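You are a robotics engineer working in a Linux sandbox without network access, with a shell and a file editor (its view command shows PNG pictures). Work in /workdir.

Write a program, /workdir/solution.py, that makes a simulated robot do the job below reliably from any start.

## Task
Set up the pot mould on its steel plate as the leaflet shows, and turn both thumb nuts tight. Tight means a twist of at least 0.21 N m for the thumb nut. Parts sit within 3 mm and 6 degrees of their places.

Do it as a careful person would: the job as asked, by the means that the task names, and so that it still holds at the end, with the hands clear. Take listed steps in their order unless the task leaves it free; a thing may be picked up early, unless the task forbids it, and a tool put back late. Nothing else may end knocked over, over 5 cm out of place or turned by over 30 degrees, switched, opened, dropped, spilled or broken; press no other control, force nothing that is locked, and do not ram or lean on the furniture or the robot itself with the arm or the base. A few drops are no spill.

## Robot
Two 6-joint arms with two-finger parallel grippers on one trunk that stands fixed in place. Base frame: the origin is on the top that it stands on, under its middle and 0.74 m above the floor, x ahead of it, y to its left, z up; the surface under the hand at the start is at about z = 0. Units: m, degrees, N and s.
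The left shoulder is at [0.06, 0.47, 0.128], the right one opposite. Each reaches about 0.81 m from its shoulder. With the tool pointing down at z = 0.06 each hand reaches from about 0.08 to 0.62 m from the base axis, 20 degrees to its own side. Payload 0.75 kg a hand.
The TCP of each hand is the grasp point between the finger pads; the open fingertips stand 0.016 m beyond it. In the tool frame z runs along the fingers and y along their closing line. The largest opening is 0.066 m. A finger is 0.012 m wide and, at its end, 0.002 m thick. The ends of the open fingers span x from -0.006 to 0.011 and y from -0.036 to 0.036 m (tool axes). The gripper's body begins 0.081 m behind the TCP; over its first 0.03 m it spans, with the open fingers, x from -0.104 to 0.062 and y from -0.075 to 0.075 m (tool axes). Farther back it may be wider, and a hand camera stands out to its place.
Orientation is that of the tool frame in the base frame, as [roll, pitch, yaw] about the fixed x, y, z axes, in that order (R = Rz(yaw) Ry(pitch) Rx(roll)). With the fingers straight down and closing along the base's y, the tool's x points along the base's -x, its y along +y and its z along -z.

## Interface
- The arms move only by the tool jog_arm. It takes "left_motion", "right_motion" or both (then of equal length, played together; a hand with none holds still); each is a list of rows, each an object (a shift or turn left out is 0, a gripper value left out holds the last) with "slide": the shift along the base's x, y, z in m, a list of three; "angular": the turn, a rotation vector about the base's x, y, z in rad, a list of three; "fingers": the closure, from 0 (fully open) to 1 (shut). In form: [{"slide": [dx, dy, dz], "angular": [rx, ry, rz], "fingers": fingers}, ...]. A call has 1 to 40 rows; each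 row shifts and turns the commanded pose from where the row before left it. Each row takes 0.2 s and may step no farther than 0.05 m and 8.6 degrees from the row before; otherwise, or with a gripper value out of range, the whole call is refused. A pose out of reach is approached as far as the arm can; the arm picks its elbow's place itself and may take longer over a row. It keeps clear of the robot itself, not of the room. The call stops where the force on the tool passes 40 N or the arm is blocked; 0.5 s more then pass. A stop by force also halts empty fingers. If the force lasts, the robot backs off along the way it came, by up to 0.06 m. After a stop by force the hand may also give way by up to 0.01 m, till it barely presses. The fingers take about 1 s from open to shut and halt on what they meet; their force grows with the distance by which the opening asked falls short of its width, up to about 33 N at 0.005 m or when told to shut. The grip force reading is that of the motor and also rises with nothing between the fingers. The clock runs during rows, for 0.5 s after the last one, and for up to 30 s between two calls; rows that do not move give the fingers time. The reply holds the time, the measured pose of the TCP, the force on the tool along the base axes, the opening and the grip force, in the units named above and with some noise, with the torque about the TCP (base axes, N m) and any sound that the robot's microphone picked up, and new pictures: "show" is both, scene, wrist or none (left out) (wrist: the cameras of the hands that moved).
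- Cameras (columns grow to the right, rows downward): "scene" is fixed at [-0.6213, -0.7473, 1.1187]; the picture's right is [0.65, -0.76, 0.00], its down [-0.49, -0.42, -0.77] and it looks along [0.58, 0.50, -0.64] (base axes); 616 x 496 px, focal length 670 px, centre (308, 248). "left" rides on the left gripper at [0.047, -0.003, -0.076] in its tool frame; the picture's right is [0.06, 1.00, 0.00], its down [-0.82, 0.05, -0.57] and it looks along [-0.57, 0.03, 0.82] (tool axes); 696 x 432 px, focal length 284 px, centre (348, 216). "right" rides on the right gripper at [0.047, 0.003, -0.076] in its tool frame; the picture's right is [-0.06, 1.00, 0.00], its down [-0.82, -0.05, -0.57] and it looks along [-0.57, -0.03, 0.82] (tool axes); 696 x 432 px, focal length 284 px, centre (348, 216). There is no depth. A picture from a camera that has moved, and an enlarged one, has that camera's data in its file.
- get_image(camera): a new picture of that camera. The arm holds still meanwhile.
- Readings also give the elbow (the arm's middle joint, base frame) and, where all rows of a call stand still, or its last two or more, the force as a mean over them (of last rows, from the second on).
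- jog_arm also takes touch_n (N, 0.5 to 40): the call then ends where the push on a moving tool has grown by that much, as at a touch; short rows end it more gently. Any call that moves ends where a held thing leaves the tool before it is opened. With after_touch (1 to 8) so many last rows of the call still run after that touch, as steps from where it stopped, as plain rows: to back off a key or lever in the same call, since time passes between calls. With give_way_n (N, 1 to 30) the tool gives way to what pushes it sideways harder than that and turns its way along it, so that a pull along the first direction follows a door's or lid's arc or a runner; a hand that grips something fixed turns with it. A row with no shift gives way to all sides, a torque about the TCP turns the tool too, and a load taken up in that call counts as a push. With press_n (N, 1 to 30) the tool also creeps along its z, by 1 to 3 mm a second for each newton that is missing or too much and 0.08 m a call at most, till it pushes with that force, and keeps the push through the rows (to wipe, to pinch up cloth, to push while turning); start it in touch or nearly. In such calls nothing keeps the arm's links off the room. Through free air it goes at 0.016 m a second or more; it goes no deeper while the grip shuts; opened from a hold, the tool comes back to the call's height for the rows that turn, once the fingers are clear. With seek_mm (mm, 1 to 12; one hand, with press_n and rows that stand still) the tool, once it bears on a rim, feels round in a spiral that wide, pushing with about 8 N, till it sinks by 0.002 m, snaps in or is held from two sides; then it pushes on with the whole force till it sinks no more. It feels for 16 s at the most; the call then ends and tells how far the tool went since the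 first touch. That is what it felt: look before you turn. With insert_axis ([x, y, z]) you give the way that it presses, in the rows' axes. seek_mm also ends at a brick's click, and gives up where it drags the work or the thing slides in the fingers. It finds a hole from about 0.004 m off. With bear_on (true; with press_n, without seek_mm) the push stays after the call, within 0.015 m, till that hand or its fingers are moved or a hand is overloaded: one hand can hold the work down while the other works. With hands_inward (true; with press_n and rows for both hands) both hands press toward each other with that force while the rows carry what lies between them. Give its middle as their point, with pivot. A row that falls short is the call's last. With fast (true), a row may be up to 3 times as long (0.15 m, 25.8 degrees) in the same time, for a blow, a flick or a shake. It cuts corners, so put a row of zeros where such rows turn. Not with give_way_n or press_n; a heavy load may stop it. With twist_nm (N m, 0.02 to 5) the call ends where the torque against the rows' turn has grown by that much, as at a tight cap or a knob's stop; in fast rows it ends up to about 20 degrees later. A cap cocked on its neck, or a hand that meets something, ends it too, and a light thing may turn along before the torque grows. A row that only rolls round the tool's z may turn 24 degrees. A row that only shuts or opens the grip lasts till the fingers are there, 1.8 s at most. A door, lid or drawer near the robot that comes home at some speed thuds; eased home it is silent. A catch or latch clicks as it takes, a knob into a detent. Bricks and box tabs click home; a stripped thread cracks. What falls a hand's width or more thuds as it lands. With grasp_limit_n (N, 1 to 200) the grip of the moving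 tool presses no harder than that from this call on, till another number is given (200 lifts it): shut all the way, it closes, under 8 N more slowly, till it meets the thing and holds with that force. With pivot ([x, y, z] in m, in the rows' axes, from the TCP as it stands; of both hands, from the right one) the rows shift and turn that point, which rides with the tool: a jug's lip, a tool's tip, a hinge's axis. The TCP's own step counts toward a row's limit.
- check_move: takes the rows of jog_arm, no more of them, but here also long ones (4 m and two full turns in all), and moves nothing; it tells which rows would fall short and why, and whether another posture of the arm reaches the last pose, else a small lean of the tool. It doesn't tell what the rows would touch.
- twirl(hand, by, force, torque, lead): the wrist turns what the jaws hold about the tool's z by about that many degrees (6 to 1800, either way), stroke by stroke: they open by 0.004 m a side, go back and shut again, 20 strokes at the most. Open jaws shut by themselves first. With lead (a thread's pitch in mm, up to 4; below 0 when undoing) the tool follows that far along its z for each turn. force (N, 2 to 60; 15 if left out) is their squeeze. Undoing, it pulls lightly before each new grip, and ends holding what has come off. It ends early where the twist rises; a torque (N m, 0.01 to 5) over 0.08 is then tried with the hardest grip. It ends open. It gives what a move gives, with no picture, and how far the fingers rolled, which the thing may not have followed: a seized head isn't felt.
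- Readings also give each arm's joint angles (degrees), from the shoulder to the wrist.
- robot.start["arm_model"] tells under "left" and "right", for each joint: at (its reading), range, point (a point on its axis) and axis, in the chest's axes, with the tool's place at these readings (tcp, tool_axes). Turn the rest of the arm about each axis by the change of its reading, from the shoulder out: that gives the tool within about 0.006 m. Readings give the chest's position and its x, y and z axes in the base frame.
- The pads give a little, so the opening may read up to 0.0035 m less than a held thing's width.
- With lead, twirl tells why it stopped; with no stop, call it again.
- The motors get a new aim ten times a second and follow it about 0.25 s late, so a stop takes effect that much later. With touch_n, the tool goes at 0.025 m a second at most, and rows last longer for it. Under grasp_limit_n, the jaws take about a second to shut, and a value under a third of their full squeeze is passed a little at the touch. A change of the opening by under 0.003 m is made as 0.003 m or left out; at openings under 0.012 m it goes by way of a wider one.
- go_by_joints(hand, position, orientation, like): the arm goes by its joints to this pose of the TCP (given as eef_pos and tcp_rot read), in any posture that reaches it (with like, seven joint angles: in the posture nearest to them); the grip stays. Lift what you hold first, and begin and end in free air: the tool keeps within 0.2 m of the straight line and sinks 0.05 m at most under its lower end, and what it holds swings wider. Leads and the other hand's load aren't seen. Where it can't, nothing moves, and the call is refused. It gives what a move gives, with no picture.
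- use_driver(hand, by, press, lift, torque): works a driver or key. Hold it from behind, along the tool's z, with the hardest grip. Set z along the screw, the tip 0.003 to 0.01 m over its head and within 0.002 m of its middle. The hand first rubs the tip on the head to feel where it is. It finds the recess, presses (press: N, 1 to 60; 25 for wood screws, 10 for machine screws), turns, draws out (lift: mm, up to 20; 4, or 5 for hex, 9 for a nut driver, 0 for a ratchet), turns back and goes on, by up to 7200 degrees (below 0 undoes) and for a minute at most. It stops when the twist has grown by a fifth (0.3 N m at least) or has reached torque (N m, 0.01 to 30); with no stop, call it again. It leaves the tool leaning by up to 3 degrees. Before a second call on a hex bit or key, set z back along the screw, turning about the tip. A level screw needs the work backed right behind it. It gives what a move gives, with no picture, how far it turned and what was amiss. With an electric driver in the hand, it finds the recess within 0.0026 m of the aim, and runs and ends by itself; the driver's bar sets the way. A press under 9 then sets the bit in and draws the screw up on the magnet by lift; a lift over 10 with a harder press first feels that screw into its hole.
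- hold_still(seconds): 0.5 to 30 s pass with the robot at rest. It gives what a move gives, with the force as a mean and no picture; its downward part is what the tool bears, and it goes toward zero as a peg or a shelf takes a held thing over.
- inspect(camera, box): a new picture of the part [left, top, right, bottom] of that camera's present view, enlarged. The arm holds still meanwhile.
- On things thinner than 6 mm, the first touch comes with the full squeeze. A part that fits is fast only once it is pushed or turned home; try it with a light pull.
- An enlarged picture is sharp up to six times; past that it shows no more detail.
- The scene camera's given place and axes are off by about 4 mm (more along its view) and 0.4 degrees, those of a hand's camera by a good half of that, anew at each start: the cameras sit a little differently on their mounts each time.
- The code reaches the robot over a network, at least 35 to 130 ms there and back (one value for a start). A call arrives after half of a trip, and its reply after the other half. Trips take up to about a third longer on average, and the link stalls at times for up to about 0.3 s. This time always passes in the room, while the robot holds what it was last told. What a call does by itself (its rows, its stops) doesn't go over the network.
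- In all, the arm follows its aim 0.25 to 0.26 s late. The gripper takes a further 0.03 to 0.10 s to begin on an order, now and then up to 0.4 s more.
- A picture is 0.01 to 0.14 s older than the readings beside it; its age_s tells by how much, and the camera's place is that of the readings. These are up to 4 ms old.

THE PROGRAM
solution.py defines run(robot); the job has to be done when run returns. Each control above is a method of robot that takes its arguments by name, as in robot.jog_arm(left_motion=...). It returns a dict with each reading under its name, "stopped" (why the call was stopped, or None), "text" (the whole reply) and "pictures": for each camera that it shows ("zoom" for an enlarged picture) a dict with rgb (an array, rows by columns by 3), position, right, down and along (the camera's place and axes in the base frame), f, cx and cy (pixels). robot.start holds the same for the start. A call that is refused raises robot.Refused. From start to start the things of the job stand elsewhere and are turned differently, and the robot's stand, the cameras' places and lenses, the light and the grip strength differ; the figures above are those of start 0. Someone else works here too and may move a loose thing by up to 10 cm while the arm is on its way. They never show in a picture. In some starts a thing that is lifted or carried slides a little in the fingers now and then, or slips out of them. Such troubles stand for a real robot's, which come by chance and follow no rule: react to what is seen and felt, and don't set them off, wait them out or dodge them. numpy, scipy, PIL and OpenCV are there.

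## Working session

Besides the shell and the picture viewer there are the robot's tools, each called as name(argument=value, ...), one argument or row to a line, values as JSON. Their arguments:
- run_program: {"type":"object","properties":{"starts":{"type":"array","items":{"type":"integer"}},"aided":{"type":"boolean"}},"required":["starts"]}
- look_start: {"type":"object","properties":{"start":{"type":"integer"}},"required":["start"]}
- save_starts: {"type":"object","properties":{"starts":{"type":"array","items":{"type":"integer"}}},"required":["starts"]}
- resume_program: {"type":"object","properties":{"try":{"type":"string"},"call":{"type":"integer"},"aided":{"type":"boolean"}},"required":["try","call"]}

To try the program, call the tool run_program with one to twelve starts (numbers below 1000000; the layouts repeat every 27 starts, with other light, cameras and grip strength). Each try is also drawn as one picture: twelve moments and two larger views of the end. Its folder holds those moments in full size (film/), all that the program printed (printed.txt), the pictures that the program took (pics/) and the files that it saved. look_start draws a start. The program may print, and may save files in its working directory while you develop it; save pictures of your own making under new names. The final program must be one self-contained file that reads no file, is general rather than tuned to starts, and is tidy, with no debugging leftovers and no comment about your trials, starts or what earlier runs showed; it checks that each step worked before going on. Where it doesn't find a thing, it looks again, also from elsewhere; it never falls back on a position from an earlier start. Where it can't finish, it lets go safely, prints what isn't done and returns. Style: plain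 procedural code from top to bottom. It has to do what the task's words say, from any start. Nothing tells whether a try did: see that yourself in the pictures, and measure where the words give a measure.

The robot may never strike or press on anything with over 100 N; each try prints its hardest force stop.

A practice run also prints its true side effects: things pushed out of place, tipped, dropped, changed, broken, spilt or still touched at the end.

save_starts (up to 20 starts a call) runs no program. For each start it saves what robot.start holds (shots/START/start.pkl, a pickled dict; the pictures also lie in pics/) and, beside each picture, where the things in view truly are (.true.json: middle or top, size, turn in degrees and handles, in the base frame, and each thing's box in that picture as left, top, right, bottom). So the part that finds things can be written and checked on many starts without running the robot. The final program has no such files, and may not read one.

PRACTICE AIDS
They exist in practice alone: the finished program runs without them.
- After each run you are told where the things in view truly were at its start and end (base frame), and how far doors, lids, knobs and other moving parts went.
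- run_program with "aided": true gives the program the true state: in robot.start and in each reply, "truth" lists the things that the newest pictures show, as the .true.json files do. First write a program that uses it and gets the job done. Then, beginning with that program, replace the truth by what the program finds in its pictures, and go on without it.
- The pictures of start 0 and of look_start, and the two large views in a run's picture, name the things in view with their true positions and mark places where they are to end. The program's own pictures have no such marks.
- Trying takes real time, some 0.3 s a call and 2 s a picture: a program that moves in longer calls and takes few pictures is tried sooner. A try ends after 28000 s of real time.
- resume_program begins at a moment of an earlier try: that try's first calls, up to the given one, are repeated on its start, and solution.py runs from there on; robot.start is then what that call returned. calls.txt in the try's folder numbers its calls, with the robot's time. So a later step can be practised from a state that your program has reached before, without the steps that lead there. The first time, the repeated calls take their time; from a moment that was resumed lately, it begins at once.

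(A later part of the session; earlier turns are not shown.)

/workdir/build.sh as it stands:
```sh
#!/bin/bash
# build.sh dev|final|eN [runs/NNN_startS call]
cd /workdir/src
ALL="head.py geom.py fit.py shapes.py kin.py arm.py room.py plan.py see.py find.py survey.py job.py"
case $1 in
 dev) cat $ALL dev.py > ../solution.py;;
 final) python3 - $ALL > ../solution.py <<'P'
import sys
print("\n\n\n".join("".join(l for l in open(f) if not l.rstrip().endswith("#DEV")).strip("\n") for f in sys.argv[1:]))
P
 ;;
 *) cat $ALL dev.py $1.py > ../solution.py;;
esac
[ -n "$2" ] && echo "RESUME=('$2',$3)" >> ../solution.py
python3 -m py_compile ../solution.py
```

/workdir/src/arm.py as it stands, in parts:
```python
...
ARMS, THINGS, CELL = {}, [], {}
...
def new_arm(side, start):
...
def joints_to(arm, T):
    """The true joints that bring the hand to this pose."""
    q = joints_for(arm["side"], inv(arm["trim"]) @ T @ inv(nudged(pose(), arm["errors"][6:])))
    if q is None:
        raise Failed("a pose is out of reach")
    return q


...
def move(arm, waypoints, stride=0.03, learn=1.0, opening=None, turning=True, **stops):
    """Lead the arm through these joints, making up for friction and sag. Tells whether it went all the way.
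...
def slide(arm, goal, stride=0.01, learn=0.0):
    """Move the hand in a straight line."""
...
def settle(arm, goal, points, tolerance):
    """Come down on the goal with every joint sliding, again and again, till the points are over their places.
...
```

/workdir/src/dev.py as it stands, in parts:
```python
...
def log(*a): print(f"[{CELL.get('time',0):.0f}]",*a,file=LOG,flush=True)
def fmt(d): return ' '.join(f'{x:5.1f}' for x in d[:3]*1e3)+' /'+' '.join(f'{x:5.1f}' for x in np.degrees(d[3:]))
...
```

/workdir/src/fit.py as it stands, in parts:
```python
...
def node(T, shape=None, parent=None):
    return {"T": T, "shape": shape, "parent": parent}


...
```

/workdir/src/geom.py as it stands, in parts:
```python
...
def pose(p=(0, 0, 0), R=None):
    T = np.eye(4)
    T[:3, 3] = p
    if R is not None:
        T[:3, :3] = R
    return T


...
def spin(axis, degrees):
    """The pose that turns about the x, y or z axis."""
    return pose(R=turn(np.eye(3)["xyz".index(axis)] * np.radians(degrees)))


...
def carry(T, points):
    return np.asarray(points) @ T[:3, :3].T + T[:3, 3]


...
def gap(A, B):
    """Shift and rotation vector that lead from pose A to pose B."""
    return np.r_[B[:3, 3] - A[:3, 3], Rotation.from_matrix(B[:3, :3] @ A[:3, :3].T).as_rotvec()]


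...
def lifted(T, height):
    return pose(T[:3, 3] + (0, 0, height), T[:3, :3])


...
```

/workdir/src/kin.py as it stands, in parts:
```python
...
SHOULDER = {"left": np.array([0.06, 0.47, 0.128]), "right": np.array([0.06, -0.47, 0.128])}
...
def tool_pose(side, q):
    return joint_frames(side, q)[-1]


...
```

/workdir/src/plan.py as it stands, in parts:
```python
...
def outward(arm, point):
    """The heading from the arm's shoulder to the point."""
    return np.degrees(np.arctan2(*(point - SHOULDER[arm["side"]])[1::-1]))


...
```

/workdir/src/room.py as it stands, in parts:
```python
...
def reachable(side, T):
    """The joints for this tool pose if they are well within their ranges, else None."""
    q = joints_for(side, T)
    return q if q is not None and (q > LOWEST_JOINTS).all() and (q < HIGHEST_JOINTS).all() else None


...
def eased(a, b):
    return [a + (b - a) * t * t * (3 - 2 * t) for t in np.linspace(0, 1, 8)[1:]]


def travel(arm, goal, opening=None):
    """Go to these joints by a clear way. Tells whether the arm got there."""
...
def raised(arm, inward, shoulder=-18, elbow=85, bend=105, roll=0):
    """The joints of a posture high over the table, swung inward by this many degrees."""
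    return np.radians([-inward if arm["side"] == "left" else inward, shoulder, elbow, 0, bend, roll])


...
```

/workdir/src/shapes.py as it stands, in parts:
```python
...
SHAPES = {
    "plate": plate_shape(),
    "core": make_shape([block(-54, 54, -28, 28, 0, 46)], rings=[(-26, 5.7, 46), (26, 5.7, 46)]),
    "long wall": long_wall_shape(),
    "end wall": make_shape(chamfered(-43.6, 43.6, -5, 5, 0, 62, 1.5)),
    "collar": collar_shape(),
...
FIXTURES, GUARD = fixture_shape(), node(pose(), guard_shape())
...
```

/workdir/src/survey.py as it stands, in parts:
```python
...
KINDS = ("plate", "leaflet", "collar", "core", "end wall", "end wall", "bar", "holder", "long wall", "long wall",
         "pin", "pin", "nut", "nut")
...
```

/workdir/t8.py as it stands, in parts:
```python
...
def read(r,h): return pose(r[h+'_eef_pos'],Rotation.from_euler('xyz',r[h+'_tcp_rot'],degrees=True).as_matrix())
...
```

View /workdir/runs/027_start30/film.png

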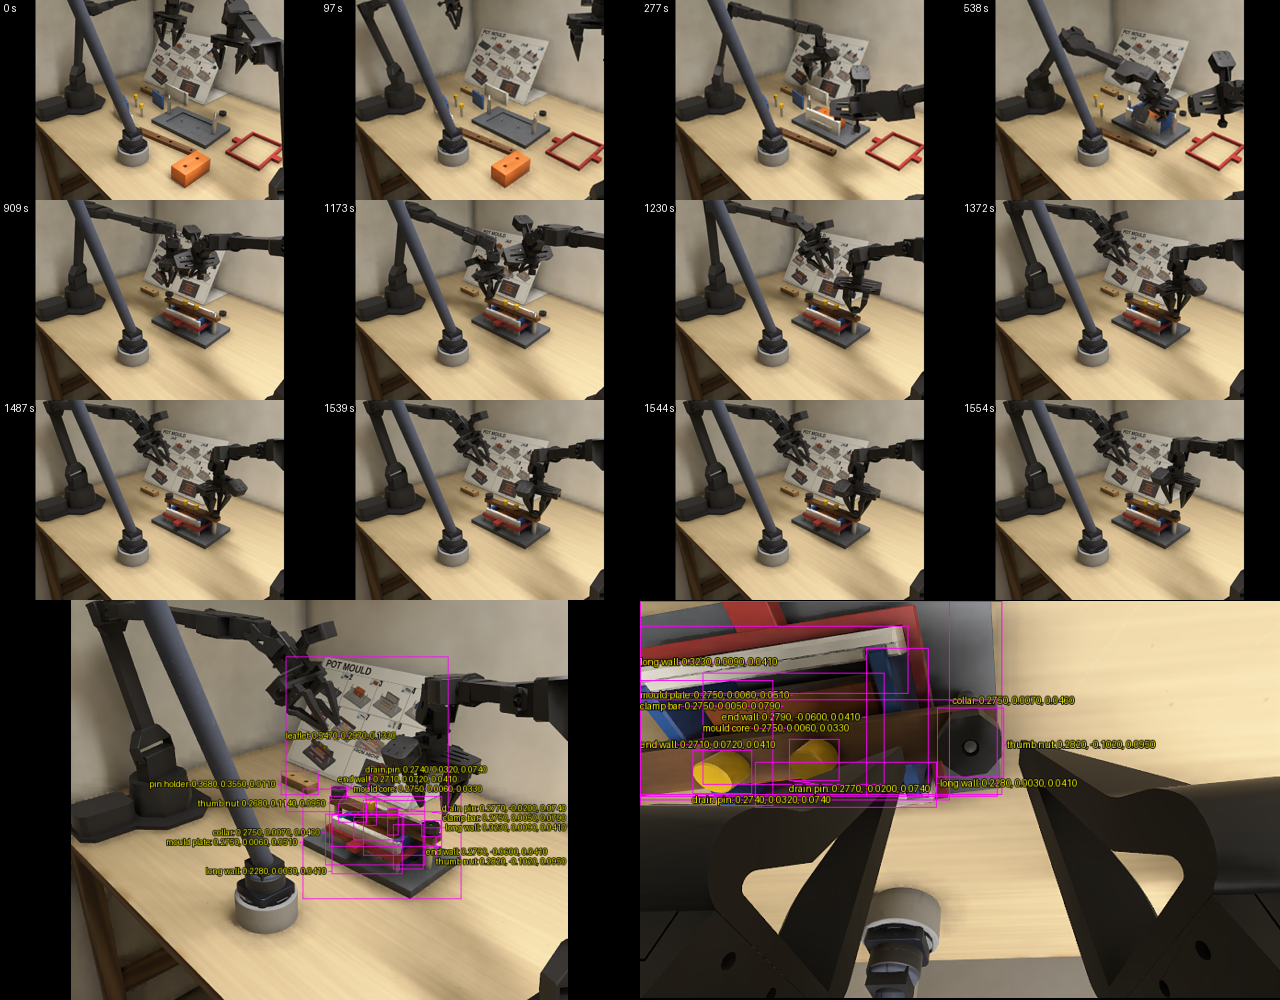

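```bash
cd /workdir; cat src/fit.py; sed -n 1,75p src/geom.py
```

```text
# ---------------------------------------------------------------- matching shapes to pictures
# A node is a pose that hangs on a parent node (or on the base frame), with or without a shape.
# A view is a picture with the node of its camera.

def node(T, shape=None, parent=None):
    return {"T": T, "shape": shape, "parent": parent}


def world(n):
    return n["T"] if n["parent"] is None else world(n["parent"]) @ n["T"]


def hangs_on(n, ancestor):
    return n is not None and (n is ancestor or hangs_on(n["parent"], ancestor))


def camera_pose(picture):
    axes = np.array([picture["right"], picture["down"], picture["along"]], float).T
    return pose(picture["position"], Rotation.from_matrix(axes).as_matrix())


def make_view(picture, camera):
    rgb = np.asarray(picture["rgb"], np.uint8)
    return {"rgb": rgb, "tone": cv2.GaussianBlur(np.log(np.float32(rgb) + 25), (0, 0), 0.7), "camera": camera,
            "f": picture["f"], "centre": np.array([picture["cx"], picture["cy"]]) - 0.5,
            "size": np.array(rgb.shape[1::-1]), "robot": [], "fields": {}}


def project(view, points):
    """Pixels and depths of points of the base frame."""
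    p = carry(inv(world(view["camera"])), points)
    return view["centre"] + view["f"] * p[..., :2] / np.maximum(p[..., 2:], 1e-3), p[..., 2]


def in_frame(view, pixels, border=2):
    return ((pixels >= border) & (pixels <= view["size"] - 1 - border)).all(-1)


def hidden(eye, points, bodies):
    """Which points the bodies hide from the eye."""
    covered = np.zeros(len(points), bool)
    rays = points - eye
    for body in bodies:
        shape, T = body["shape"], world(body)
        to_middle = carry(T, shape["middle"]) - eye
        t = np.clip(rays @ to_middle / (rays ** 2).sum(1), 0, 1)
        near = np.flatnonzero(~covered & (np.linalg.norm(t[:, None] * rays - to_middle, axis=1) < shape["radius"]))
        if len(near):
            normals, offsets = shape["planes"][:, :3], shape["planes"][:, 3] + 0.06 * MM
            d0 = normals @ carry(inv(T), eye) + offsets
            d1 = carry(inv(T), points[near]) @ normals.T + offsets
            cross = d0 / np.where(d0 == d1, 1e-12, d0 - d1)
            enter = np.where(d0 > 0, np.where(d1 > 0, 2, cross), 0)
            leave = np.where((d0 <= 0) & (d1 > 0), cross, 1)
            enter, leave = np.maximum.reduceat(enter, shape["firsts"], 1), np.minimum.reduceat(leave, shape["firsts"], 1)
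            covered[near] = ((enter > 0) & (enter < leave)).any(1)
    return covered


def outline(view, body, bodies, spacing=4.0):
    """The body's edge points that the view shows, with their tangents, in the body's frame."""
    shape, T = body["shape"], world(body)
    eye = world(view["camera"])[:3, 3]
    points, tangents = [shape["points"]], [shape["tangents"]]
    for x, radius, z0, z1 in shape["rods"]:
        away = carry(inv(T), eye)[:2] - (x, 0)
        if np.hypot(*away) > 1.2 * radius:
            z = np.arange(z0 + 0.75 * MM, z1, 1.5 * MM)
            for side in (-1, 1):
                a = np.arctan2(away[1], away[0]) + side * np.arccos(radius / np.hypot(*away))
                points.append(np.c_[0 * z + x + radius * np.cos(a), 0 * z + radius * np.sin(a), z])
                tangents.append(np.tile((0.0, 0.0, 1.0), (len(z), 1)))
    points, tangents = np.concatenate(points), np.concatenate(tangents)
    pixels, depth = project(view, carry(T, points))
    step = np.linalg.norm(project(view, carry(T, points + MM * tangents))[0] - pixels, axis=1)
    keep = np.flatnonzero(in_frame(view, pixels, 4) & (depth > 0.01) & (step > 0.2 * MM * view["f"] / depth))
    travelled = np.cumsum(np.minimum(1.5 * step[keep] / spacing, 1))
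    keep = keep[np.diff(np.floor(travelled), prepend=0) > 0]
    keep = keep[~hidden(eye, carry(T, points[keep]), bodies + view["robot"])]
    return points[keep], tangents[keep]


def edge_normals(view, T, points, tangents):
    pixels = project(view, carry(T, points))[0]
    d = project(view, carry(T, points + 0.2 * MM * tangents))[0] - pixels
    return pixels, np.c_[-d[:, 1], d[:, 0]] / np.linalg.norm(d, axis=1, keepdims=True)


def sample(image, pixels):
    pixels = pixels.astype(np.float32)
    return cv2.remap(image, pixels[..., 0], pixels[..., 1], cv2.INTER_LINEAR, borderMode=cv2.BORDER_REPLICATE)


def edge_offsets(view, pixels, normals, reach):
    """Offsets along the normals of the likeliest few edges, and how clear each is (0 to 1)."""
    steps = np.arange(-np.ceil(reach) - 4, np.ceil(reach) + 5)
    line = pixels[:, None] + steps[:, None] * normals[:, None]
    side = normals[:, None, ::-1] * (1, -1)
    profile = sum(sample(view["tone"], line + k * side) for k in (-1.5, 0, 1.5)) / 3
    slope = (profile[:, 2:] - profile[:, :-2]) / 2
    strength = np.linalg.norm(slope, axis=2)
    before, here, after = strength[:, 2:-4], strength[:, 3:-3], strength[:, 4:-2]
    sharp = here - np.minimum(strength[:, :-6], strength[:, 6:])
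    offsets = steps[4:-4] + np.clip((after - before) / (2 * np.maximum(2 * here - before - after, 1e-6)), -0.5, 0.5)
    clear = np.where((here >= before) & (here > after), sharp ** 2 / (sharp ** 2 + 0.03 ** 2) * (sharp > 0.008), 0)
    best = np.argsort(-clear * np.exp(-0.5 * (offsets / reach) ** 2), 1)[:, :4]
    return np.take_along_axis(offsets, best, 1), np.take_along_axis(clear, best, 1)


def fit(views, targets, bodies, free, reaches):
    """Move the free nodes until the targets' edges lie on the edges in the views.

    free lists (node, its expected pose, six standard deviations); bodies may hide edges; reaches
    are the shrinking search distances in mm. Gives the covariance of the free nodes and, for each
    target, the share of its shown edge points that were matched and their number."""
    prior = np.concatenate([sigma for _, _, sigma in free]) ** -2.0
    for reach in reaches:
        found = []
        for view in views:
            for k, target in enumerate(targets):
                points, tangents = outline(view, target, bodies)
                if len(points):
                    pixels, normals = edge_normals(view, world(target), points, tangents)
                    scale = view["f"] * MM / np.median(project(view, carry(world(target), points))[1])
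                    width = max(reach * scale, 1.5)
                    offsets, clear = edge_offsets(view, pixels, normals, width)
                    found.append((view, k, points, normals, (pixels * normals).sum(1)[:, None] + offsets, clear, width, scale))
        for narrowing in (0.6, 0.45, 0.35):
            H = np.diag(prior)
            g = prior * np.concatenate([gap(n["T"], expected) for n, expected, _ in free])
            matched = np.zeros((len(targets), 2))
            for view, k, points, normals, places, clear, width, scale in found:
                p = carry(world(targets[k]), points)
                pixels, depth = project(view, p)
                misses = places - (pixels * normals).sum(1)[:, None]
                likely = clear * np.exp(-0.5 * (misses / (narrowing * width)) ** 2)
                total = likely.sum(1)
                miss = (likely * misses).sum(1) / (total + 1e-9)
                weight = total / (total + 0.25) / (1.0 + (0.3 * scale) ** 2)
                pull = np.c_[normals * view["f"], -((pixels - view["centre"]) * normals).sum(1)] / depth[:, None]
                pull = pull @ world(view["camera"])[:3, :3].T
                J = np.zeros((len(p), len(prior)))
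                for i, (n, _, _) in enumerate(free):
                    sign = hangs_on(targets[k], n) - hangs_on(view["camera"], n)
                    if sign:
                        axes = np.eye(3) if n["parent"] is None else world(n["parent"])[:3, :3]
                        J[:, 6 * i:6 * i + 6] = sign * np.c_[pull @ axes, np.cross(p - world(n)[:3, 3], pull) @ axes]
                H += J.T @ (J * weight[:, None])
                g += J.T @ (weight * miss)
                matched[k] += ((clear > 0.2) & (abs(misses) < max(1.0, 0.4 * scale))).any(1).sum(), len(p)
            change = np.linalg.solve(H, g)
            for i, (n, _, _) in enumerate(free):
                n["T"] = nudged(n["T"], change[6 * i:6 * i + 6])
    return np.linalg.inv(H), matched[:, 0] / np.maximum(matched[:, 1], 1), matched[:, 1]


def edge_field(view, blur):
    """How strong an edge lies near each pixel, for eight directions of its normal."""
    if blur not in view["fields"]:
        tone = cv2.GaussianBlur(view["tone"], (0, 0), 0.6)
        gx, gy = cv2.Sobel(tone, -1, 1, 0, scale=1 / 8), cv2.Sobel(tone, -1, 0, 1, scale=1 / 8)
        xx, xy, yy = (gx * gx).sum(2), (gx * gy).sum(2), (gy * gy).sum(2)
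        strength = np.sqrt(xx + yy)
        strength = np.maximum(strength - cv2.morphologyEx(strength, cv2.MORPH_OPEN, np.ones((5, 5), np.uint8)), 0)
        strength = strength ** 2 / (strength ** 2 + 0.03 ** 2)
        direction = np.arctan2(2 * xy, xx - yy) / 2
        disc = cv2.getStructuringElement(cv2.MORPH_ELLIPSE, (2 * int(blur) + 1,) * 2)
        layers = [strength * np.cos(direction - k * np.pi / 8) ** 16 for k in range(8)]
        view["fields"][blur] = np.array([cv2.GaussianBlur(cv2.dilate(np.uint8(255 * a), disc), (0, 0), 0.5 + blur / 2)
                                         for a in layers])
    return view["fields"][blur]


def edge_scores(view, body, bodies, poses, blur, most=300):
    """The summed edge support for the body at each of these poses near its own, and the number of points."""
    points, tangents = outline(view, body, bodies)
    if not len(points):
        return np.zeros(len(poses)), 0
    some = np.linspace(0, len(points) - 1, min(most, len(points))).astype(int)
    normals = edge_normals(view, world(body), points[some], tangents[some])[1]
    layer = np.round(np.arctan2(normals[:, 1], normals[:, 0]) * 8 / np.pi).astype(int) % 8
    pixels = project(view, carry_all(poses, points[some]))[0]
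    u = np.clip(np.round(pixels), 0, view["size"] - 1).astype(int)
    support = edge_field(view, blur)[layer, u[..., 1], u[..., 0]] * in_frame(view, pixels)
    return support.mean(1) / 255 * len(points), len(points)


def pose_grid(T, pivot, *ranges):
    """Poses round T: every mix of these shifts (mm) and turns (degrees) about the pivot."""
    d = np.stack(np.meshgrid(*ranges, indexing="ij"), -1).reshape(-1, 6)
    R = turn(np.radians(d[:, 3:]))
    poses = np.tile(np.eye(4), (len(d), 1, 1))
    poses[:, :3, :3] = R @ T[:3, :3]
    poses[:, :3, 3] = R @ (T[:3, 3] - pivot) + pivot + d[:, :3] * MM
    return poses
# ---------------------------------------------------------------- poses

def pose(p=(0, 0, 0), R=None):
    T = np.eye(4)
    T[:3, 3] = p
    if R is not None:
        T[:3, :3] = R
    return T


def turn(vector):
    return Rotation.from_rotvec(vector).as_matrix()


def spin(axis, degrees):
    """The pose that turns about the x, y or z axis."""
    return pose(R=turn(np.eye(3)["xyz".index(axis)] * np.radians(degrees)))


def flat(x, y, yaw, z=0.0):
    return pose((x, y, z)) @ spin("z", yaw)


def inv(T):
    return pose(-T[:3, :3].T @ T[:3, 3], T[:3, :3].T)


def carry(T, points):
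    return np.asarray(points) @ T[:3, :3].T + T[:3, 3]


def carry_all(poses, points):
    return points @ poses[:, :3, :3].transpose(0, 2, 1) + poses[:, None, :3, 3]


def gap(A, B):
    """Shift and rotation vector that lead from pose A to pose B."""
    return np.r_[B[:3, 3] - A[:3, 3], Rotation.from_matrix(B[:3, :3] @ A[:3, :3].T).as_rotvec()]


def nudged(T, d):
    return pose(T[:3, 3] + d[:3], turn(d[3:]) @ T[:3, :3])


def lifted(T, height):
    return pose(T[:3, 3] + (0, 0, height), T[:3, :3])


def yaw_of(T):
    return np.degrees(np.arctan2(T[1, 0], T[0, 0]))


def lean_of(T):
    return np.degrees(np.arccos(np.clip(T[2, 2], -1, 1)))


def spread(mm, degrees):
    """Six standard deviations, from one or three values each for the shift and the turn."""
    return np.r_[np.ones(3) * mm * MM, np.radians(np.ones(3) * degrees)]


# ---------------------------------------------------------------- shapes (given in mm)

def solid(lower, upper, round_sided=False):
    """The convex solid between two polygons."""
    lower, upper = np.array(lower, float) * MM, np.array(upper, float) * MM
    corners = np.r_[lower, upper]
    hull = ConvexHull(corners)
    planes = hull.equations[np.unique(hull.equations.round(6), axis=0, return_index=True)[1]]
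    edges = [(a, b) for ring in (lower, upper) for a, b in zip(ring, np.roll(ring, 1, 0))]
    return {"corners": corners, "planes": planes, "edges": [] if round_sided else edges + list(zip(lower, upper)),
            "facets": corners[hull.simplices], "normals": hull.equations[:, :3]}


def block(x0, x1, y0, y1, z0, z1, inset=0.0):
```

```bash
cd /workdir; cat > t24.py <<'P'
import re,glob,sys,numpy as np
rows=[]
for f in sorted(glob.glob(f'runs/{sys.argv[1]}_*/log.txt')):
    L=open(f).read().split('\n'); kind=None; last=None; n=0
    for l in L:
        if 'PLAN' in l: kind=l.split('PLAN')[1][:10]
        m=re.search(r'settle(.*)/',l)
        if m: last=np.array([float(x) for x in re.findall(r'-?\d+\.\d',m.group(1))]); n=0
        m=re.search(r'lower -?[\d.]+ lag -?[\d.]+(.*)/',l)
        if m:
            n+=1
            if n<=2: rows.append((n,np.linalg.norm((np.array([float(x) for x in re.findall(r'-?\d+\.\d',m.group(1))])-last)[:2])))
r=np.array(rows)
for n in (1,2): print(n,len(r[r[:,0]==n]),np.percentile(r[r[:,0]==n,1],[25,50,75,90,100]).round(2))
P
python3 t24.py 024; grep -h -E "PLAN|short|held at" runs/024_start3[06]/log.txt | cut -c1-90 | awk '/PLAN/{printf "\n%s %s: ",$3,$4} /short/{printf "%s ",$NF}'
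```

```text
1 70 [0.3  0.79 1.11 1.44 2.14]
2 70 [0.54 0.9  1.28 1.75 2.28]

core right: -0.7 
long wall: 2.6 0.0 
long wall: -0.4 
end wall: -0.1 
end wall: 35.5 0.2 
collar right: -0.8 
bar left: -0.4 
pin left: -1.4 
pin left: -1.0 
nut left: 
nut left: -0.2 
core right: 0.0 
long wall: -0.0 
long wall: -0.0 
end wall: -0.4 
end wall: 0.4 
collar right: -1.0 
bar right: -0.7 
pin left: -1.2 
pin left: -1.0 
nut right: 
nut left: -0.6 
```

```bash
cd /workdir; cat src/e12.py | head -8; cat > src/e13.py <<'P'
def run(robot):
    start = robot.start
    THINGS[:] = [dict(node(None, SHAPES[kind]), kind=kind) for kind in KINDS]
    CELL.update({"robot": robot, "fixtures": node(pose(), FIXTURES), "plate": THINGS[0], "sightings": [], "floor": 0.1, "back limit": 0.9})
    ARMS.update({side: new_arm(side, start) for side in SHOULDER})
    for arm in ARMS.values():
        move(arm, eased(arm["q"], np.where([0, 1, 1, 0, 1, 0], raised(arm, 0), arm["q"])))
    for arm in ARMS.values(): travel(arm, raised(arm, 10))
    for side,p,yaw,tilt in (("right",(0.27,-0.07,0.15),40,0),("right",(0.27,0.05,0.15),140,10),("left",(0.25,0.13,0.15),0,0)):
        arm=ARMS[side]; goal=pose(p)@spin("z",outward(arm,np.array(p)))@spin("y",-tilt)@spin("z",yaw+180)@spin("x",180)
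        q=reachable(side,goal); log('posture',np.degrees(q).round()); travel(arm,q)
        foot=np.array([(-.037,0,.06),(.037,0,.06)]); res={k:[] for k in 'ABC'}
        for rep in range(21):
            v='ABC'[rep%3]
            q, above = joints_to(arm, goal), joints_to(arm, lifted(goal, 0.01))
            run_up = above - np.where(q >= above - 4e-4, 1, -1) * np.radians(0.55)
            move(arm, [run_up, run_up, above, above, (above + q) / 2, q], 0.008, 0.0)
            err=0.7*np.clip(arm["aim"]-arm["read"],-.04,.04); T0=arm["hand"]["T"]; q0=arm["read"]; out=[]
            if v=='A': arm["bias"]=arm["bias"]+err
            for k in (1,2,3,4):
                if v=='A': slide(arm,lifted(goal,-0.0025*k),0.003)
                elif v=='B':
                    lever=np.linalg.norm((goal[:3,3]-SHOULDER[side])[:2]); move(arm,[q+np.eye(6)[1]*0.0025*k/lever],0.006,0.0)
                elif k in(2,4):
                    qq=joints_to(arm,lifted(goal,-0.0025*k)); move(arm,[qq],0.008,0.0)
                T=arm["hand"]["T"]; dz=T0[2,3]-T[2,3]
                E=T0 if v!='B' else tool_pose(side,q0+np.eye(6)[1]*dz/lever)
                out+=[dz*1e3,np.linalg.norm((carry(T,foot)-carry(E,foot))[:,:2],axis=1).max()*1e3]
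            if v!='A': arm["bias"]=arm["bias"]+err
            res[v].append(out); log(v,np.round(out,1),'settle',fmt(gap(goal,T0)))
        for v in res: log('MEAN',v,np.mean(res[v],0).round(2))
        slide(arm,lifted(goal,0.05)); travel(arm, raised(arm, 10))
P
./build.sh e13
```

```text
def run(robot):
    start = robot.start
    THINGS[:] = []
    CELL.update({"robot": robot, "fixtures": node(pose(), FIXTURES), "floor": 0, "back limit": 0.9})
    ARMS.update({side: new_arm(side, start) for side in SHOULDER})
    for arm in ARMS.values():
        move(arm, eased(arm["q"], np.where([0, 1, 1, 0, 1, 0], raised(arm, 0), arm["q"])))
```

run_program(
  starts=[30,31],
  aided=true,
)

```text
start 30: the program ran to its end; ended at 479 s after 286 calls; force stops 0; side effects: none; picture: runs/028_start30/film.png
truly, at the start (base frame, m): mould plate middle [0.275, 0.006, 0.051], turned -86.0 degrees; mould core middle [0.074, -0.18, 0.023], turned 0.0 degrees; long wall middle [0.408, 0.211, 0.031], turned 85.0 degrees; end wall middle [0.167, 0.278, 0.031], turned -111.0 degrees; long wall middle [0.108, 0.214, 0.031], turned -99.0 degrees; end wall middle [0.306, 0.223, 0.031], turned -102.0 degrees; collar middle [0.321, -0.247, 0.006], turned -179.0 degrees; clamp bar middle [0.131, -0.006, 0.007], turned -79.0 degrees; drain pin middle [0.226, 0.279, 0.03], turned -133.0 degrees; drain pin middle [0.189, 0.193, 0.03], turned 173.0 degrees; thumb nut middle [0.441, -0.027, 0.009], turned 12.0 degrees; thumb nut middle [0.356, 0.262, 0.009], turned 75.0 degrees; leaflet middle [0.547, 0.297, 0.133], turned -89.0 degrees; pin holder middle [0.368, 0.355, 0.011], turned -90.0 degrees
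truly, at the end (base frame, m): mould plate middle [0.275, 0.006, 0.051], turned -86.0 degrees; mould core middle [0.074, -0.18, 0.023], turned 0.0 degrees; long wall middle [0.408, 0.211, 0.031], turned 85.0 degrees; end wall middle [0.167, 0.278, 0.031], turned -111.0 degrees; long wall middle [0.108, 0.214, 0.031], turned -99.0 degrees; end wall middle [0.306, 0.223, 0.031], turned -102.0 degrees; collar middle [0.321, -0.247, 0.006], turned -179.0 degrees; clamp bar middle [0.131, -0.006, 0.007], turned -79.0 degrees; drain pin middle [0.226, 0.279, 0.03], turned -133.0 degrees; drain pin middle [0.189, 0.193, 0.03], turned 173.0 degrees; thumb nut middle [0.441, -0.027, 0.009], turned 12.0 degrees; thumb nut middle [0.356, 0.262, 0.009], turned 75.0 degrees; pin holder middle [0.368, 0.355, 0.011], turned -90.0 degrees; leaflet middle [0.547, 0.297, 0.133], turned -89.0 degrees

start 31: the program ran to its end; ended at 488 s after 286 calls; force stops 0; side effects: none; picture: runs/028_start31/film.png
truly, at the start (base frame, m): mould plate middle [0.288, 0.0, 0.051], turned -90.0 degrees; mould core middle [0.102, -0.18, 0.023], turned -29.0 degrees; long wall middle [0.104, 0.218, 0.031], turned -8.0 degrees; end wall middle [0.202, 0.352, 0.031], turned -89.0 degrees; long wall middle [0.316, 0.332, 0.031], turned 90.0 degrees; end wall middle [0.282, 0.229, 0.031], turned -90.0 degrees; collar middle [0.332, -0.293, 0.006], turned -20.0 degrees; clamp bar middle [0.127, 0.044, 0.007], turned 90.0 degrees; drain pin middle [0.521, 0.051, 0.03], turned -82.0 degrees; drain pin middle [0.366, 0.254, 0.03], turned 51.0 degrees; thumb nut middle [0.443, 0.053, 0.009], turned 76.0 degrees; thumb nut middle [0.395, 0.181, 0.009], turned -176.0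 degrees; pin holder middle [0.368, 0.355, 0.011], turned -90.0 degrees; leaflet middle [0.547, 0.304, 0.133], turned -89.0 degrees
truly, at the end (base frame, m): mould plate middle [0.288, 0.0, 0.051], turned -90.0 degrees; mould core middle [0.102, -0.18, 0.023], turned -29.0 degrees; long wall middle [0.104, 0.218, 0.031], turned -8.0 degrees; end wall middle [0.202, 0.352, 0.031], turned -89.0 degrees; long wall middle [0.316, 0.332, 0.031], turned 90.0 degrees; end wall middle [0.282, 0.229, 0.031], turned -90.0 degrees; collar middle [0.332, -0.293, 0.006], turned -20.0 degrees; clamp bar middle [0.127, 0.044, 0.007], turned 90.0 degrees; drain pin middle [0.521, 0.051, 0.03], turned -82.0 degrees; drain pin middle [0.366, 0.254, 0.03], turned 51.0 degrees; thumb nut middle [0.443, 0.053, 0.009], turned 76.0 degrees; thumb nut middle [0.395, 0.181, 0.009], turned -176.0 degrees; pin holder middle [0.368, 0.355, 0.011], turned -90.0 degrees; leaflet middle [0.547, 0.304, 0.133], turned -89.0 degrees
```

```bash
cd /workdir; grep -hE "MEAN|posture" runs/028_start3*/log.txt; sed -n 2,22p runs/028_start30/log.txt
```

```text
[11] posture [ 62.  19.  79.   0.  82. -40.]
[166] MEAN A [2.5  1.17 4.07 1.73 6.06 1.78 8.9  1.88]
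[166] MEAN B [2.27 1.21 3.73 1.41 6.99 1.59 8.93 1.68]
[166] MEAN C [0.   0.   3.79 0.67 3.79 0.67 8.93 0.71]
[173] posture [  68.   36.   51.   -0.   82. -140.]
[315] MEAN A [2.46 1.19 3.89 1.64 5.93 1.83 8.17 1.48]
[315] MEAN B [3.21 1.33 4.06 1.33 5.03 1.67 6.63 1.72]
[315] MEAN C [ 0.    0.    5.03  0.44  5.03  0.44 10.24  0.66]
[324] posture [-61.   7.  96.   0.  77.   0.]
[473] MEAN A [ 3.41  1.18  5.34  1.21  8.24  1.15 10.69  1.37]
[473] MEAN B [ 3.4   0.89  5.76  0.81  8.84  0.82 11.57  0.83]
[473] MEAN C [0.   0.   4.74 0.5  4.74 0.5  9.46 0.61]
[12] posture [ 62.  19.  79.   0.  82. -40.]
[169] MEAN A [ 3.97  1.19  6.21  1.78  8.4   1.92 10.51  1.87]
[169] MEAN B [ 2.47  0.76  5.74  1.05  7.39  1.16 10.03  1.15]
[169] MEAN C [0.   0.   4.19 0.43 4.19 0.43 9.01 0.82]
[176] posture [  68.   36.   51.   -0.   82. -140.]
[320] MEAN A [0.71 2.09 3.34 2.24 5.51 2.23 8.27 2.27]
[320] MEAN B [1.66 1.27 2.24 1.4  3.96 1.62 4.41 1.53]
[320] MEAN C [ 0.    0.    6.73  0.93  6.73  0.93 11.73  1.39]
[329] posture [-61.   7.  96.   0.  77.   0.]
[481] MEAN A [ 3.74  1.03  5.8   1.2   8.44  1.35 11.03  1.61]
[481] MEAN B [ 2.9   0.67  5.84  0.86  8.6   0.81 11.1   0.86]
[481] MEAN C [0.   0.   4.76 0.48 4.76 0.48 9.59 0.58]
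[24] A [ 4.6  1.1  6.4  1.4  7.5  1.9 11.3  1.9] settle  -0.5  -1.8   0.2 / -0.5   0.1   0.2
[31] B [2.6 1.6 3.3 1.6 7.1 1.6 7.4 1.6] settle  -0.0   0.7  -3.0 /  0.0  -0.2   0.2
[37] C [ 0.   0.   5.4  0.7  5.4  0.7 10.8  1.2] settle  -0.4   0.5   2.0 / -0.1  -0.1  -0.3
[45] A [0.5 0.5 1.  1.9 3.  2.5 6.2 1.8] settle  -0.0  -1.6  -2.2 / -0.1   0.2   0.2
[53] B [1.4 2.1 4.3 1.9 5.8 2.1 9.1 2. ] settle   0.9   0.4   0.3 / -0.0   0.1  -0.0
[58] C [0.  0.  3.6 0.4 3.6 0.4 7.7 0.6] settle  -1.2   0.3  -0.0 /  0.0  -0.2  -0.0
[67] A [ 4.2  1.2  5.4  0.9  8.   0.6 10.4  0.4] settle  -0.8   1.2   1.4 /  0.0  -0.0  -0.0
[74] B [ 4.   0.3  5.   0.4  9.   0.4 10.5  0.6] settle  -0.6   0.2   0.9 /  0.1  -0.2   0.1
[80] C [0.  0.  2.8 0.7 2.8 0.7 8.3 0.4] settle   0.3  -1.4  -2.4 / -0.2  -0.0   0.1
[88] A [1.  1.9 3.4 2.  5.7 1.9 7.9 2.6] settle   1.0  -0.0   0.2 /  0.2   0.2  -0.3
[96] B [3.8 1.6 4.1 1.6 9.1 1.8 9.6 1.9] settle   0.0   0.4   0.4 / -0.1  -0.1   0.2
[101] C [0.  0.  4.4 0.4 4.4 0.4 9.3 0.8] settle  -0.1   0.7   1.2 /  0.1  -0.2  -0.4
[110] A [0.2 0.1 0.4 1.7 2.9 1.6 3.9 2.4] settle  -0.6  -1.2  -2.9 / -0.2   0.2   0.1
[117] B [0.1 1.4 3.  1.4 5.1 1.9 9.1 2. ] settle   1.1  -0.0  -0.1 /  0.0  -0.1   0.2
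[123] C [0.  0.  4.1 0.5 4.1 0.5 9.5 0. ] settle  -0.4   0.5   1.9 /  0.2  -0.1   0.2
[131] A [ 5.3  1.1  7.7  1.6  9.   1.3 12.2  1.6] settle   0.1   0.7   1.7 / -0.1   0.1   0.1
[139] B [1.  1.2 1.9 2.2 5.5 2.2 5.9 2.2] settle   0.4  -1.1  -3.5 / -0.2   0.1  -0.0
[144] C [0.  0.  2.8 1.2 2.8 1.2 8.1 1.4] settle  -0.8   0.2   0.2 / -0.0  -0.3  -0.2
[153] A [ 1.7  2.3  4.2  2.6  6.3  2.8 10.4  2.5] settle   0.2  -1.0   0.9 /  0.1   0.2  -0.1
[160] B [ 3.   0.3  4.5  0.8  7.3  1.2 10.9  1.4] settle   0.8   1.3   1.0 /  0.3  -0.3  -0.0
[166] C [0.  0.  3.4 0.8 3.4 0.8 8.8 0.5] settle  -0.9   0.9   0.8 / -0.2  -0.0  -0.0
```

```bash
cd /workdir; python3 - <<'P'
s=open('src/e13.py').read()
a=s.index("        foot=np.array"); b=s.index("        for v in res: log('MEAN'")
s=s[:a]+'''        foot=np.array([(-.037,0,.06),(.037,0,.06)]); res={k:[] for k in 'DEF'}
        for rep in range(21):
            v='DEF'[rep%3]
            q, above = joints_to(arm, goal), joints_to(arm, lifted(goal, 0.01))
            run_up = above - np.where(q >= above - 4e-4, 1, -1) * np.radians(0.55)
            move(arm, [run_up, run_up, above, above, (above + q) / 2, q], 0.008, 0.0)
            err=0.7*np.clip(arm["aim"]-arm["read"],-.04,.04); T0=arm["hand"]["T"]; q0=arm["read"]; out=[]
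            lever=np.linalg.norm((goal[:3,3]-SHOULDER[side])[:2])
            if v in 'DF': arm["way"]=arm["way"]*np.array([-.5,1,-.3,-2,-1.5,-1]) if v=='F' else arm["way"]*np.eye(6)[1]
            for k in (0,1,2,3,4):
                if v in 'DF': move(arm,[q+np.eye(6)[1]*0.0025*k/lever],0.006,0.0)
                elif k==4:
                    qq=joints_to(arm,lifted(goal,-0.008)); move(arm,[(q+qq)/2,qq],0.008,0.0)
                T=arm["hand"]["T"]; dz=T0[2,3]-T[2,3]
                E=T0 if v=='E' else tool_pose(side,q0+np.eye(6)[1]*dz/lever)
                out+=[dz*1e3,np.linalg.norm((carry(T,foot)-carry(E,foot))[:,:2],axis=1).max()*1e3]
            arm["bias"]=arm["bias"]+err
            res[v].append(out); log(v,np.round(out,1),'settle',fmt(gap(goal,T0)),np.degrees(arm['read']-q0).round(2))
'''+s[b:]
open('src/e13.py','w').write(s)
P
./build.sh e13
```

```text
(no output)
```

run_program(
  starts=[31],
  aided=true,
)

```text
start 31: the program ran to its end; ended at 498 s after 307 calls; force stops 0; side effects: none; picture: runs/029_start31/film.png
truly, at the start (base frame, m): mould plate middle [0.288, 0.0, 0.051], turned -90.0 degrees; mould core middle [0.102, -0.18, 0.023], turned -29.0 degrees; long wall middle [0.104, 0.218, 0.031], turned -8.0 degrees; end wall middle [0.202, 0.352, 0.031], turned -89.0 degrees; long wall middle [0.316, 0.332, 0.031], turned 90.0 degrees; end wall middle [0.282, 0.229, 0.031], turned -90.0 degrees; collar middle [0.332, -0.293, 0.006], turned -20.0 degrees; clamp bar middle [0.127, 0.044, 0.007], turned 90.0 degrees; drain pin middle [0.521, 0.051, 0.03], turned -82.0 degrees; drain pin middle [0.366, 0.254, 0.03], turned 51.0 degrees; thumb nut middle [0.443, 0.053, 0.009], turned 76.0 degrees;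 thumb nut middle [0.395, 0.181, 0.009], turned -176.0 degrees; pin holder middle [0.368, 0.355, 0.011], turned -90.0 degrees; leaflet middle [0.547, 0.304, 0.133], turned -89.0 degrees
truly, at the end (base frame, m): mould plate middle [0.288, 0.0, 0.051], turned -90.0 degrees; mould core middle [0.102, -0.18, 0.023], turned -29.0 degrees; long wall middle [0.104, 0.218, 0.031], turned -8.0 degrees; end wall middle [0.202, 0.352, 0.031], turned -89.0 degrees; long wall middle [0.316, 0.332, 0.031], turned 90.0 degrees; end wall middle [0.282, 0.229, 0.031], turned -90.0 degrees; collar middle [0.332, -0.293, 0.006], turned -20.0 degrees; clamp bar middle [0.127, 0.044, 0.007], turned 90.0 degrees; drain pin middle [0.521, 0.051, 0.03], turned -82.0 degrees; drain pin middle [0.366, 0.254, 0.03], turned 51.0 degrees; thumb nut middle [0.443, 0.053, 0.009], turned 76.0 degrees; thumb nut middle [0.395, 0.181, 0.009], turned -176.0 degrees; pin holder middle [0.368, 0.355, 0.011], turned -90.0 degrees; leaflet middle [0.547, 0.304, 0.133], turned -89.0 degrees
```

```bash
cd /workdir; grep -hE "MEAN|posture" runs/029_start3*/log.txt; sed -n 2,44p runs/029_start31/log.txt | grep -v '] E' | cut -c1-62,110-
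```

```text
[12] posture [ 62.  19.  79.   0.  82. -40.]
[172] MEAN D [0.96 0.27 1.73 0.53 4.26 0.8  6.54 0.63 9.29 0.7 ]
[172] MEAN E [0.   0.   0.   0.   0.   0.   0.   0.   6.93 0.48]
[172] MEAN F [0.67 0.25 1.69 0.39 2.84 0.6  6.97 0.74 9.6  0.85]
[178] posture [  68.   36.   51.   -0.   82. -140.]
[331] MEAN D [-1.03  0.7  -0.11  1.43  0.87  1.21  1.83  0.84  2.57  1.02]
[331] MEAN E [0.   0.   0.   0.   0.   0.   0.   0.   7.53 0.78]
[331] MEAN F [-0.93  0.57  1.8   1.38  3.51  1.    4.36  1.13  5.83  1.29]
[340] posture [-61.   7.  96.   0.  77.   0.]
[491] MEAN D [1.1  0.34 2.04 0.34 4.97 0.47 7.5  0.57 9.77 0.55]
[491] MEAN E [0.   0.   0.   0.   0.   0.   0.   0.   7.4  0.68]
[491] MEAN F [0.67 0.65 1.66 0.93 4.56 1.19 6.9  1.21 9.89 1.31]
[24] D [0.8 0.1 2.1 0.2 5.9 0.4 6.1 0.4 9.5 0.6] settle   2.9 01  0.32  0.12 -0.2 ]
[38] F [0.2 0.1 1.5 0.4 2.4 0.7 7.1 0.8 9.3 0.8] settle  -0.7 02 -0.05 -0.05 -0.43]
[47] D [0.2 0.5 2.1 1.  2.2 1.2 4.1 0.8 6.2 1. ] settle   0.2 07  0.19 -0.26 -0.07]
[60] F [ 0.4  0.1  2.8  0.3  3.   0.3  7.2  0.3 10.3  1.2] set  1.31 -0.01 -0.01  0.26 -0.19]
[69] D [0.3 0.1 1.3 0.8 5.2 0.5 7.8 0.3 9.1 0.6] settle   0.5 12 -0.06 -0.2   0.  ]
[83] F [0.9 0.1 2.7 0.3 3.8 0.4 7.4 1.2 9.6 1.2] settle  -1.9 09  0.03 -0.12  0.01]
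[91] D [0.6 0.2 1.4 0.4 3.1 1.2 6.  1.  9.9 1.1] settle   0.3 14  0.01 -0.38  0.04]
[105] F [0.2 0.5 1.8 0.8 2.  0.7 7.2 0.4 7.3 0.4] settle  -0.4.03  0.07 -0.09 -0.1 ]
[114] D [ 0.9  0.2  1.4  0.4  6.8  0.3  6.9  0.4 10.4  0.1] se1  1.36 -0.07  0.05  0.05 -0.02]
[127] F [ 1.1  0.1  1.1  0.2  3.2  0.3  5.2  0.5 10.5  0.6] se3  1.24  0.13 -0.04 -0.23  0.08]
[136] D [1.9 0.3 1.9 0.5 2.9 1.2 8.4 1.1 9.  1.1] settle   1.2.22  0.03  0.14  0.11]
[149] F [ 1.4  0.3  1.5  0.4  4.   0.6  7.9  0.7 11.4  0.2] se1  1.3   0.21 -0.03 -0.23 -0.  ]
[158] D [ 2.   0.4  1.9  0.3  3.7  0.8  6.5  0.5 10.9  0.4] se   1.42 -0.06  0.05 -0.02 -0.  ]
[172] F [0.5 0.6 0.4 0.4 1.5 1.3 6.8 1.4 8.8 1.4] settle   0.0.07  0.07 -0.25 -0.04]
[172] MEAN D [0.96 0.27 1.73 0.53 4.26 0.8  6.54 0.63 9.29 0.7
[172] MEAN E [0.   0.   0.   0.   0.   0.   0.   0.   6.93 0.4
[172] MEAN F [0.67 0.25 1.69 0.39 2.84 0.6  6.97 0.74 9.6  0.8
[178] posture [  68.   36.   51.   -0.   82. -140.]
[193] D [-0.3  0.3  0.5  1.6  0.6  1.5  0.8  0.9  1.   1.2] se   0.01  0.19 -0.05 -0.42 -0.02]
[206] F [-1.   0.1  0.7  1.8  0.8  0.8  2.6  1.4  2.8  0.7] se1  0.05  0.44  0.14 -0.48 -0.02]
[215] D [-1.1  1.7 -0.3  2.4  1.1  1.5  5.   0.7  5.   0.8] se1 -0.26  1.41  0.14 -1.14 -0.  ]
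[227] F [0.  1.  1.5 1.3 1.9 1.3 3.7 2.2 6.7 1.5] settle  -0.5.34  0.02 -1.   -0.22]
[236] D [-0.5  1.   3.   1.4  3.   1.   3.3  0.6  3.5  1.4] se6 -0.    0.68  0.15 -0.66 -0.05]
[248] F [-0.2  0.1  1.7  1.4  4.7  1.3  5.1  1.7  5.7  1.7] se8  0.27  0.61  0.07 -0.8  -0.02]
[256] D [-1.1  0.2 -1.   0.3  2.2  0.5  1.6  0.8  2.6  0.4] se1 -0.04  0.57  0.06 -0.45  0.01]
[269] F [-3.4  1.   1.2  2.1  2.8  0.8  3.   1.   5.9  1.4] se9  0.65 -0.05  0.05 -0.24 -0.06]
[277] D [-0.3  0.2 -0.5  0.9 -0.5  1.1  1.4  1.3  3.3  1.1] se3  0.12  0.39  0.06 -0.3  -0.02]
[290] F [-1.6  0.3  3.5  0.7  3.5  1.1  5.   0.9  6.3  1.8] se8  0.19  0.79  0.19 -0.34 -0.13]
[298] D [-2.7  1.1 -2.9  1.9  0.2  1.6  0.8  1.   1.2  1.1] se7  0.36 -0.42 -0.01  0.2  -0.02]
[310] F [0.  0.1 0.3 1.1 5.6 1.  5.7 0.5 6.8 0.8] settle  -0.1.5   0.24 -0.33 -0.  ]
```

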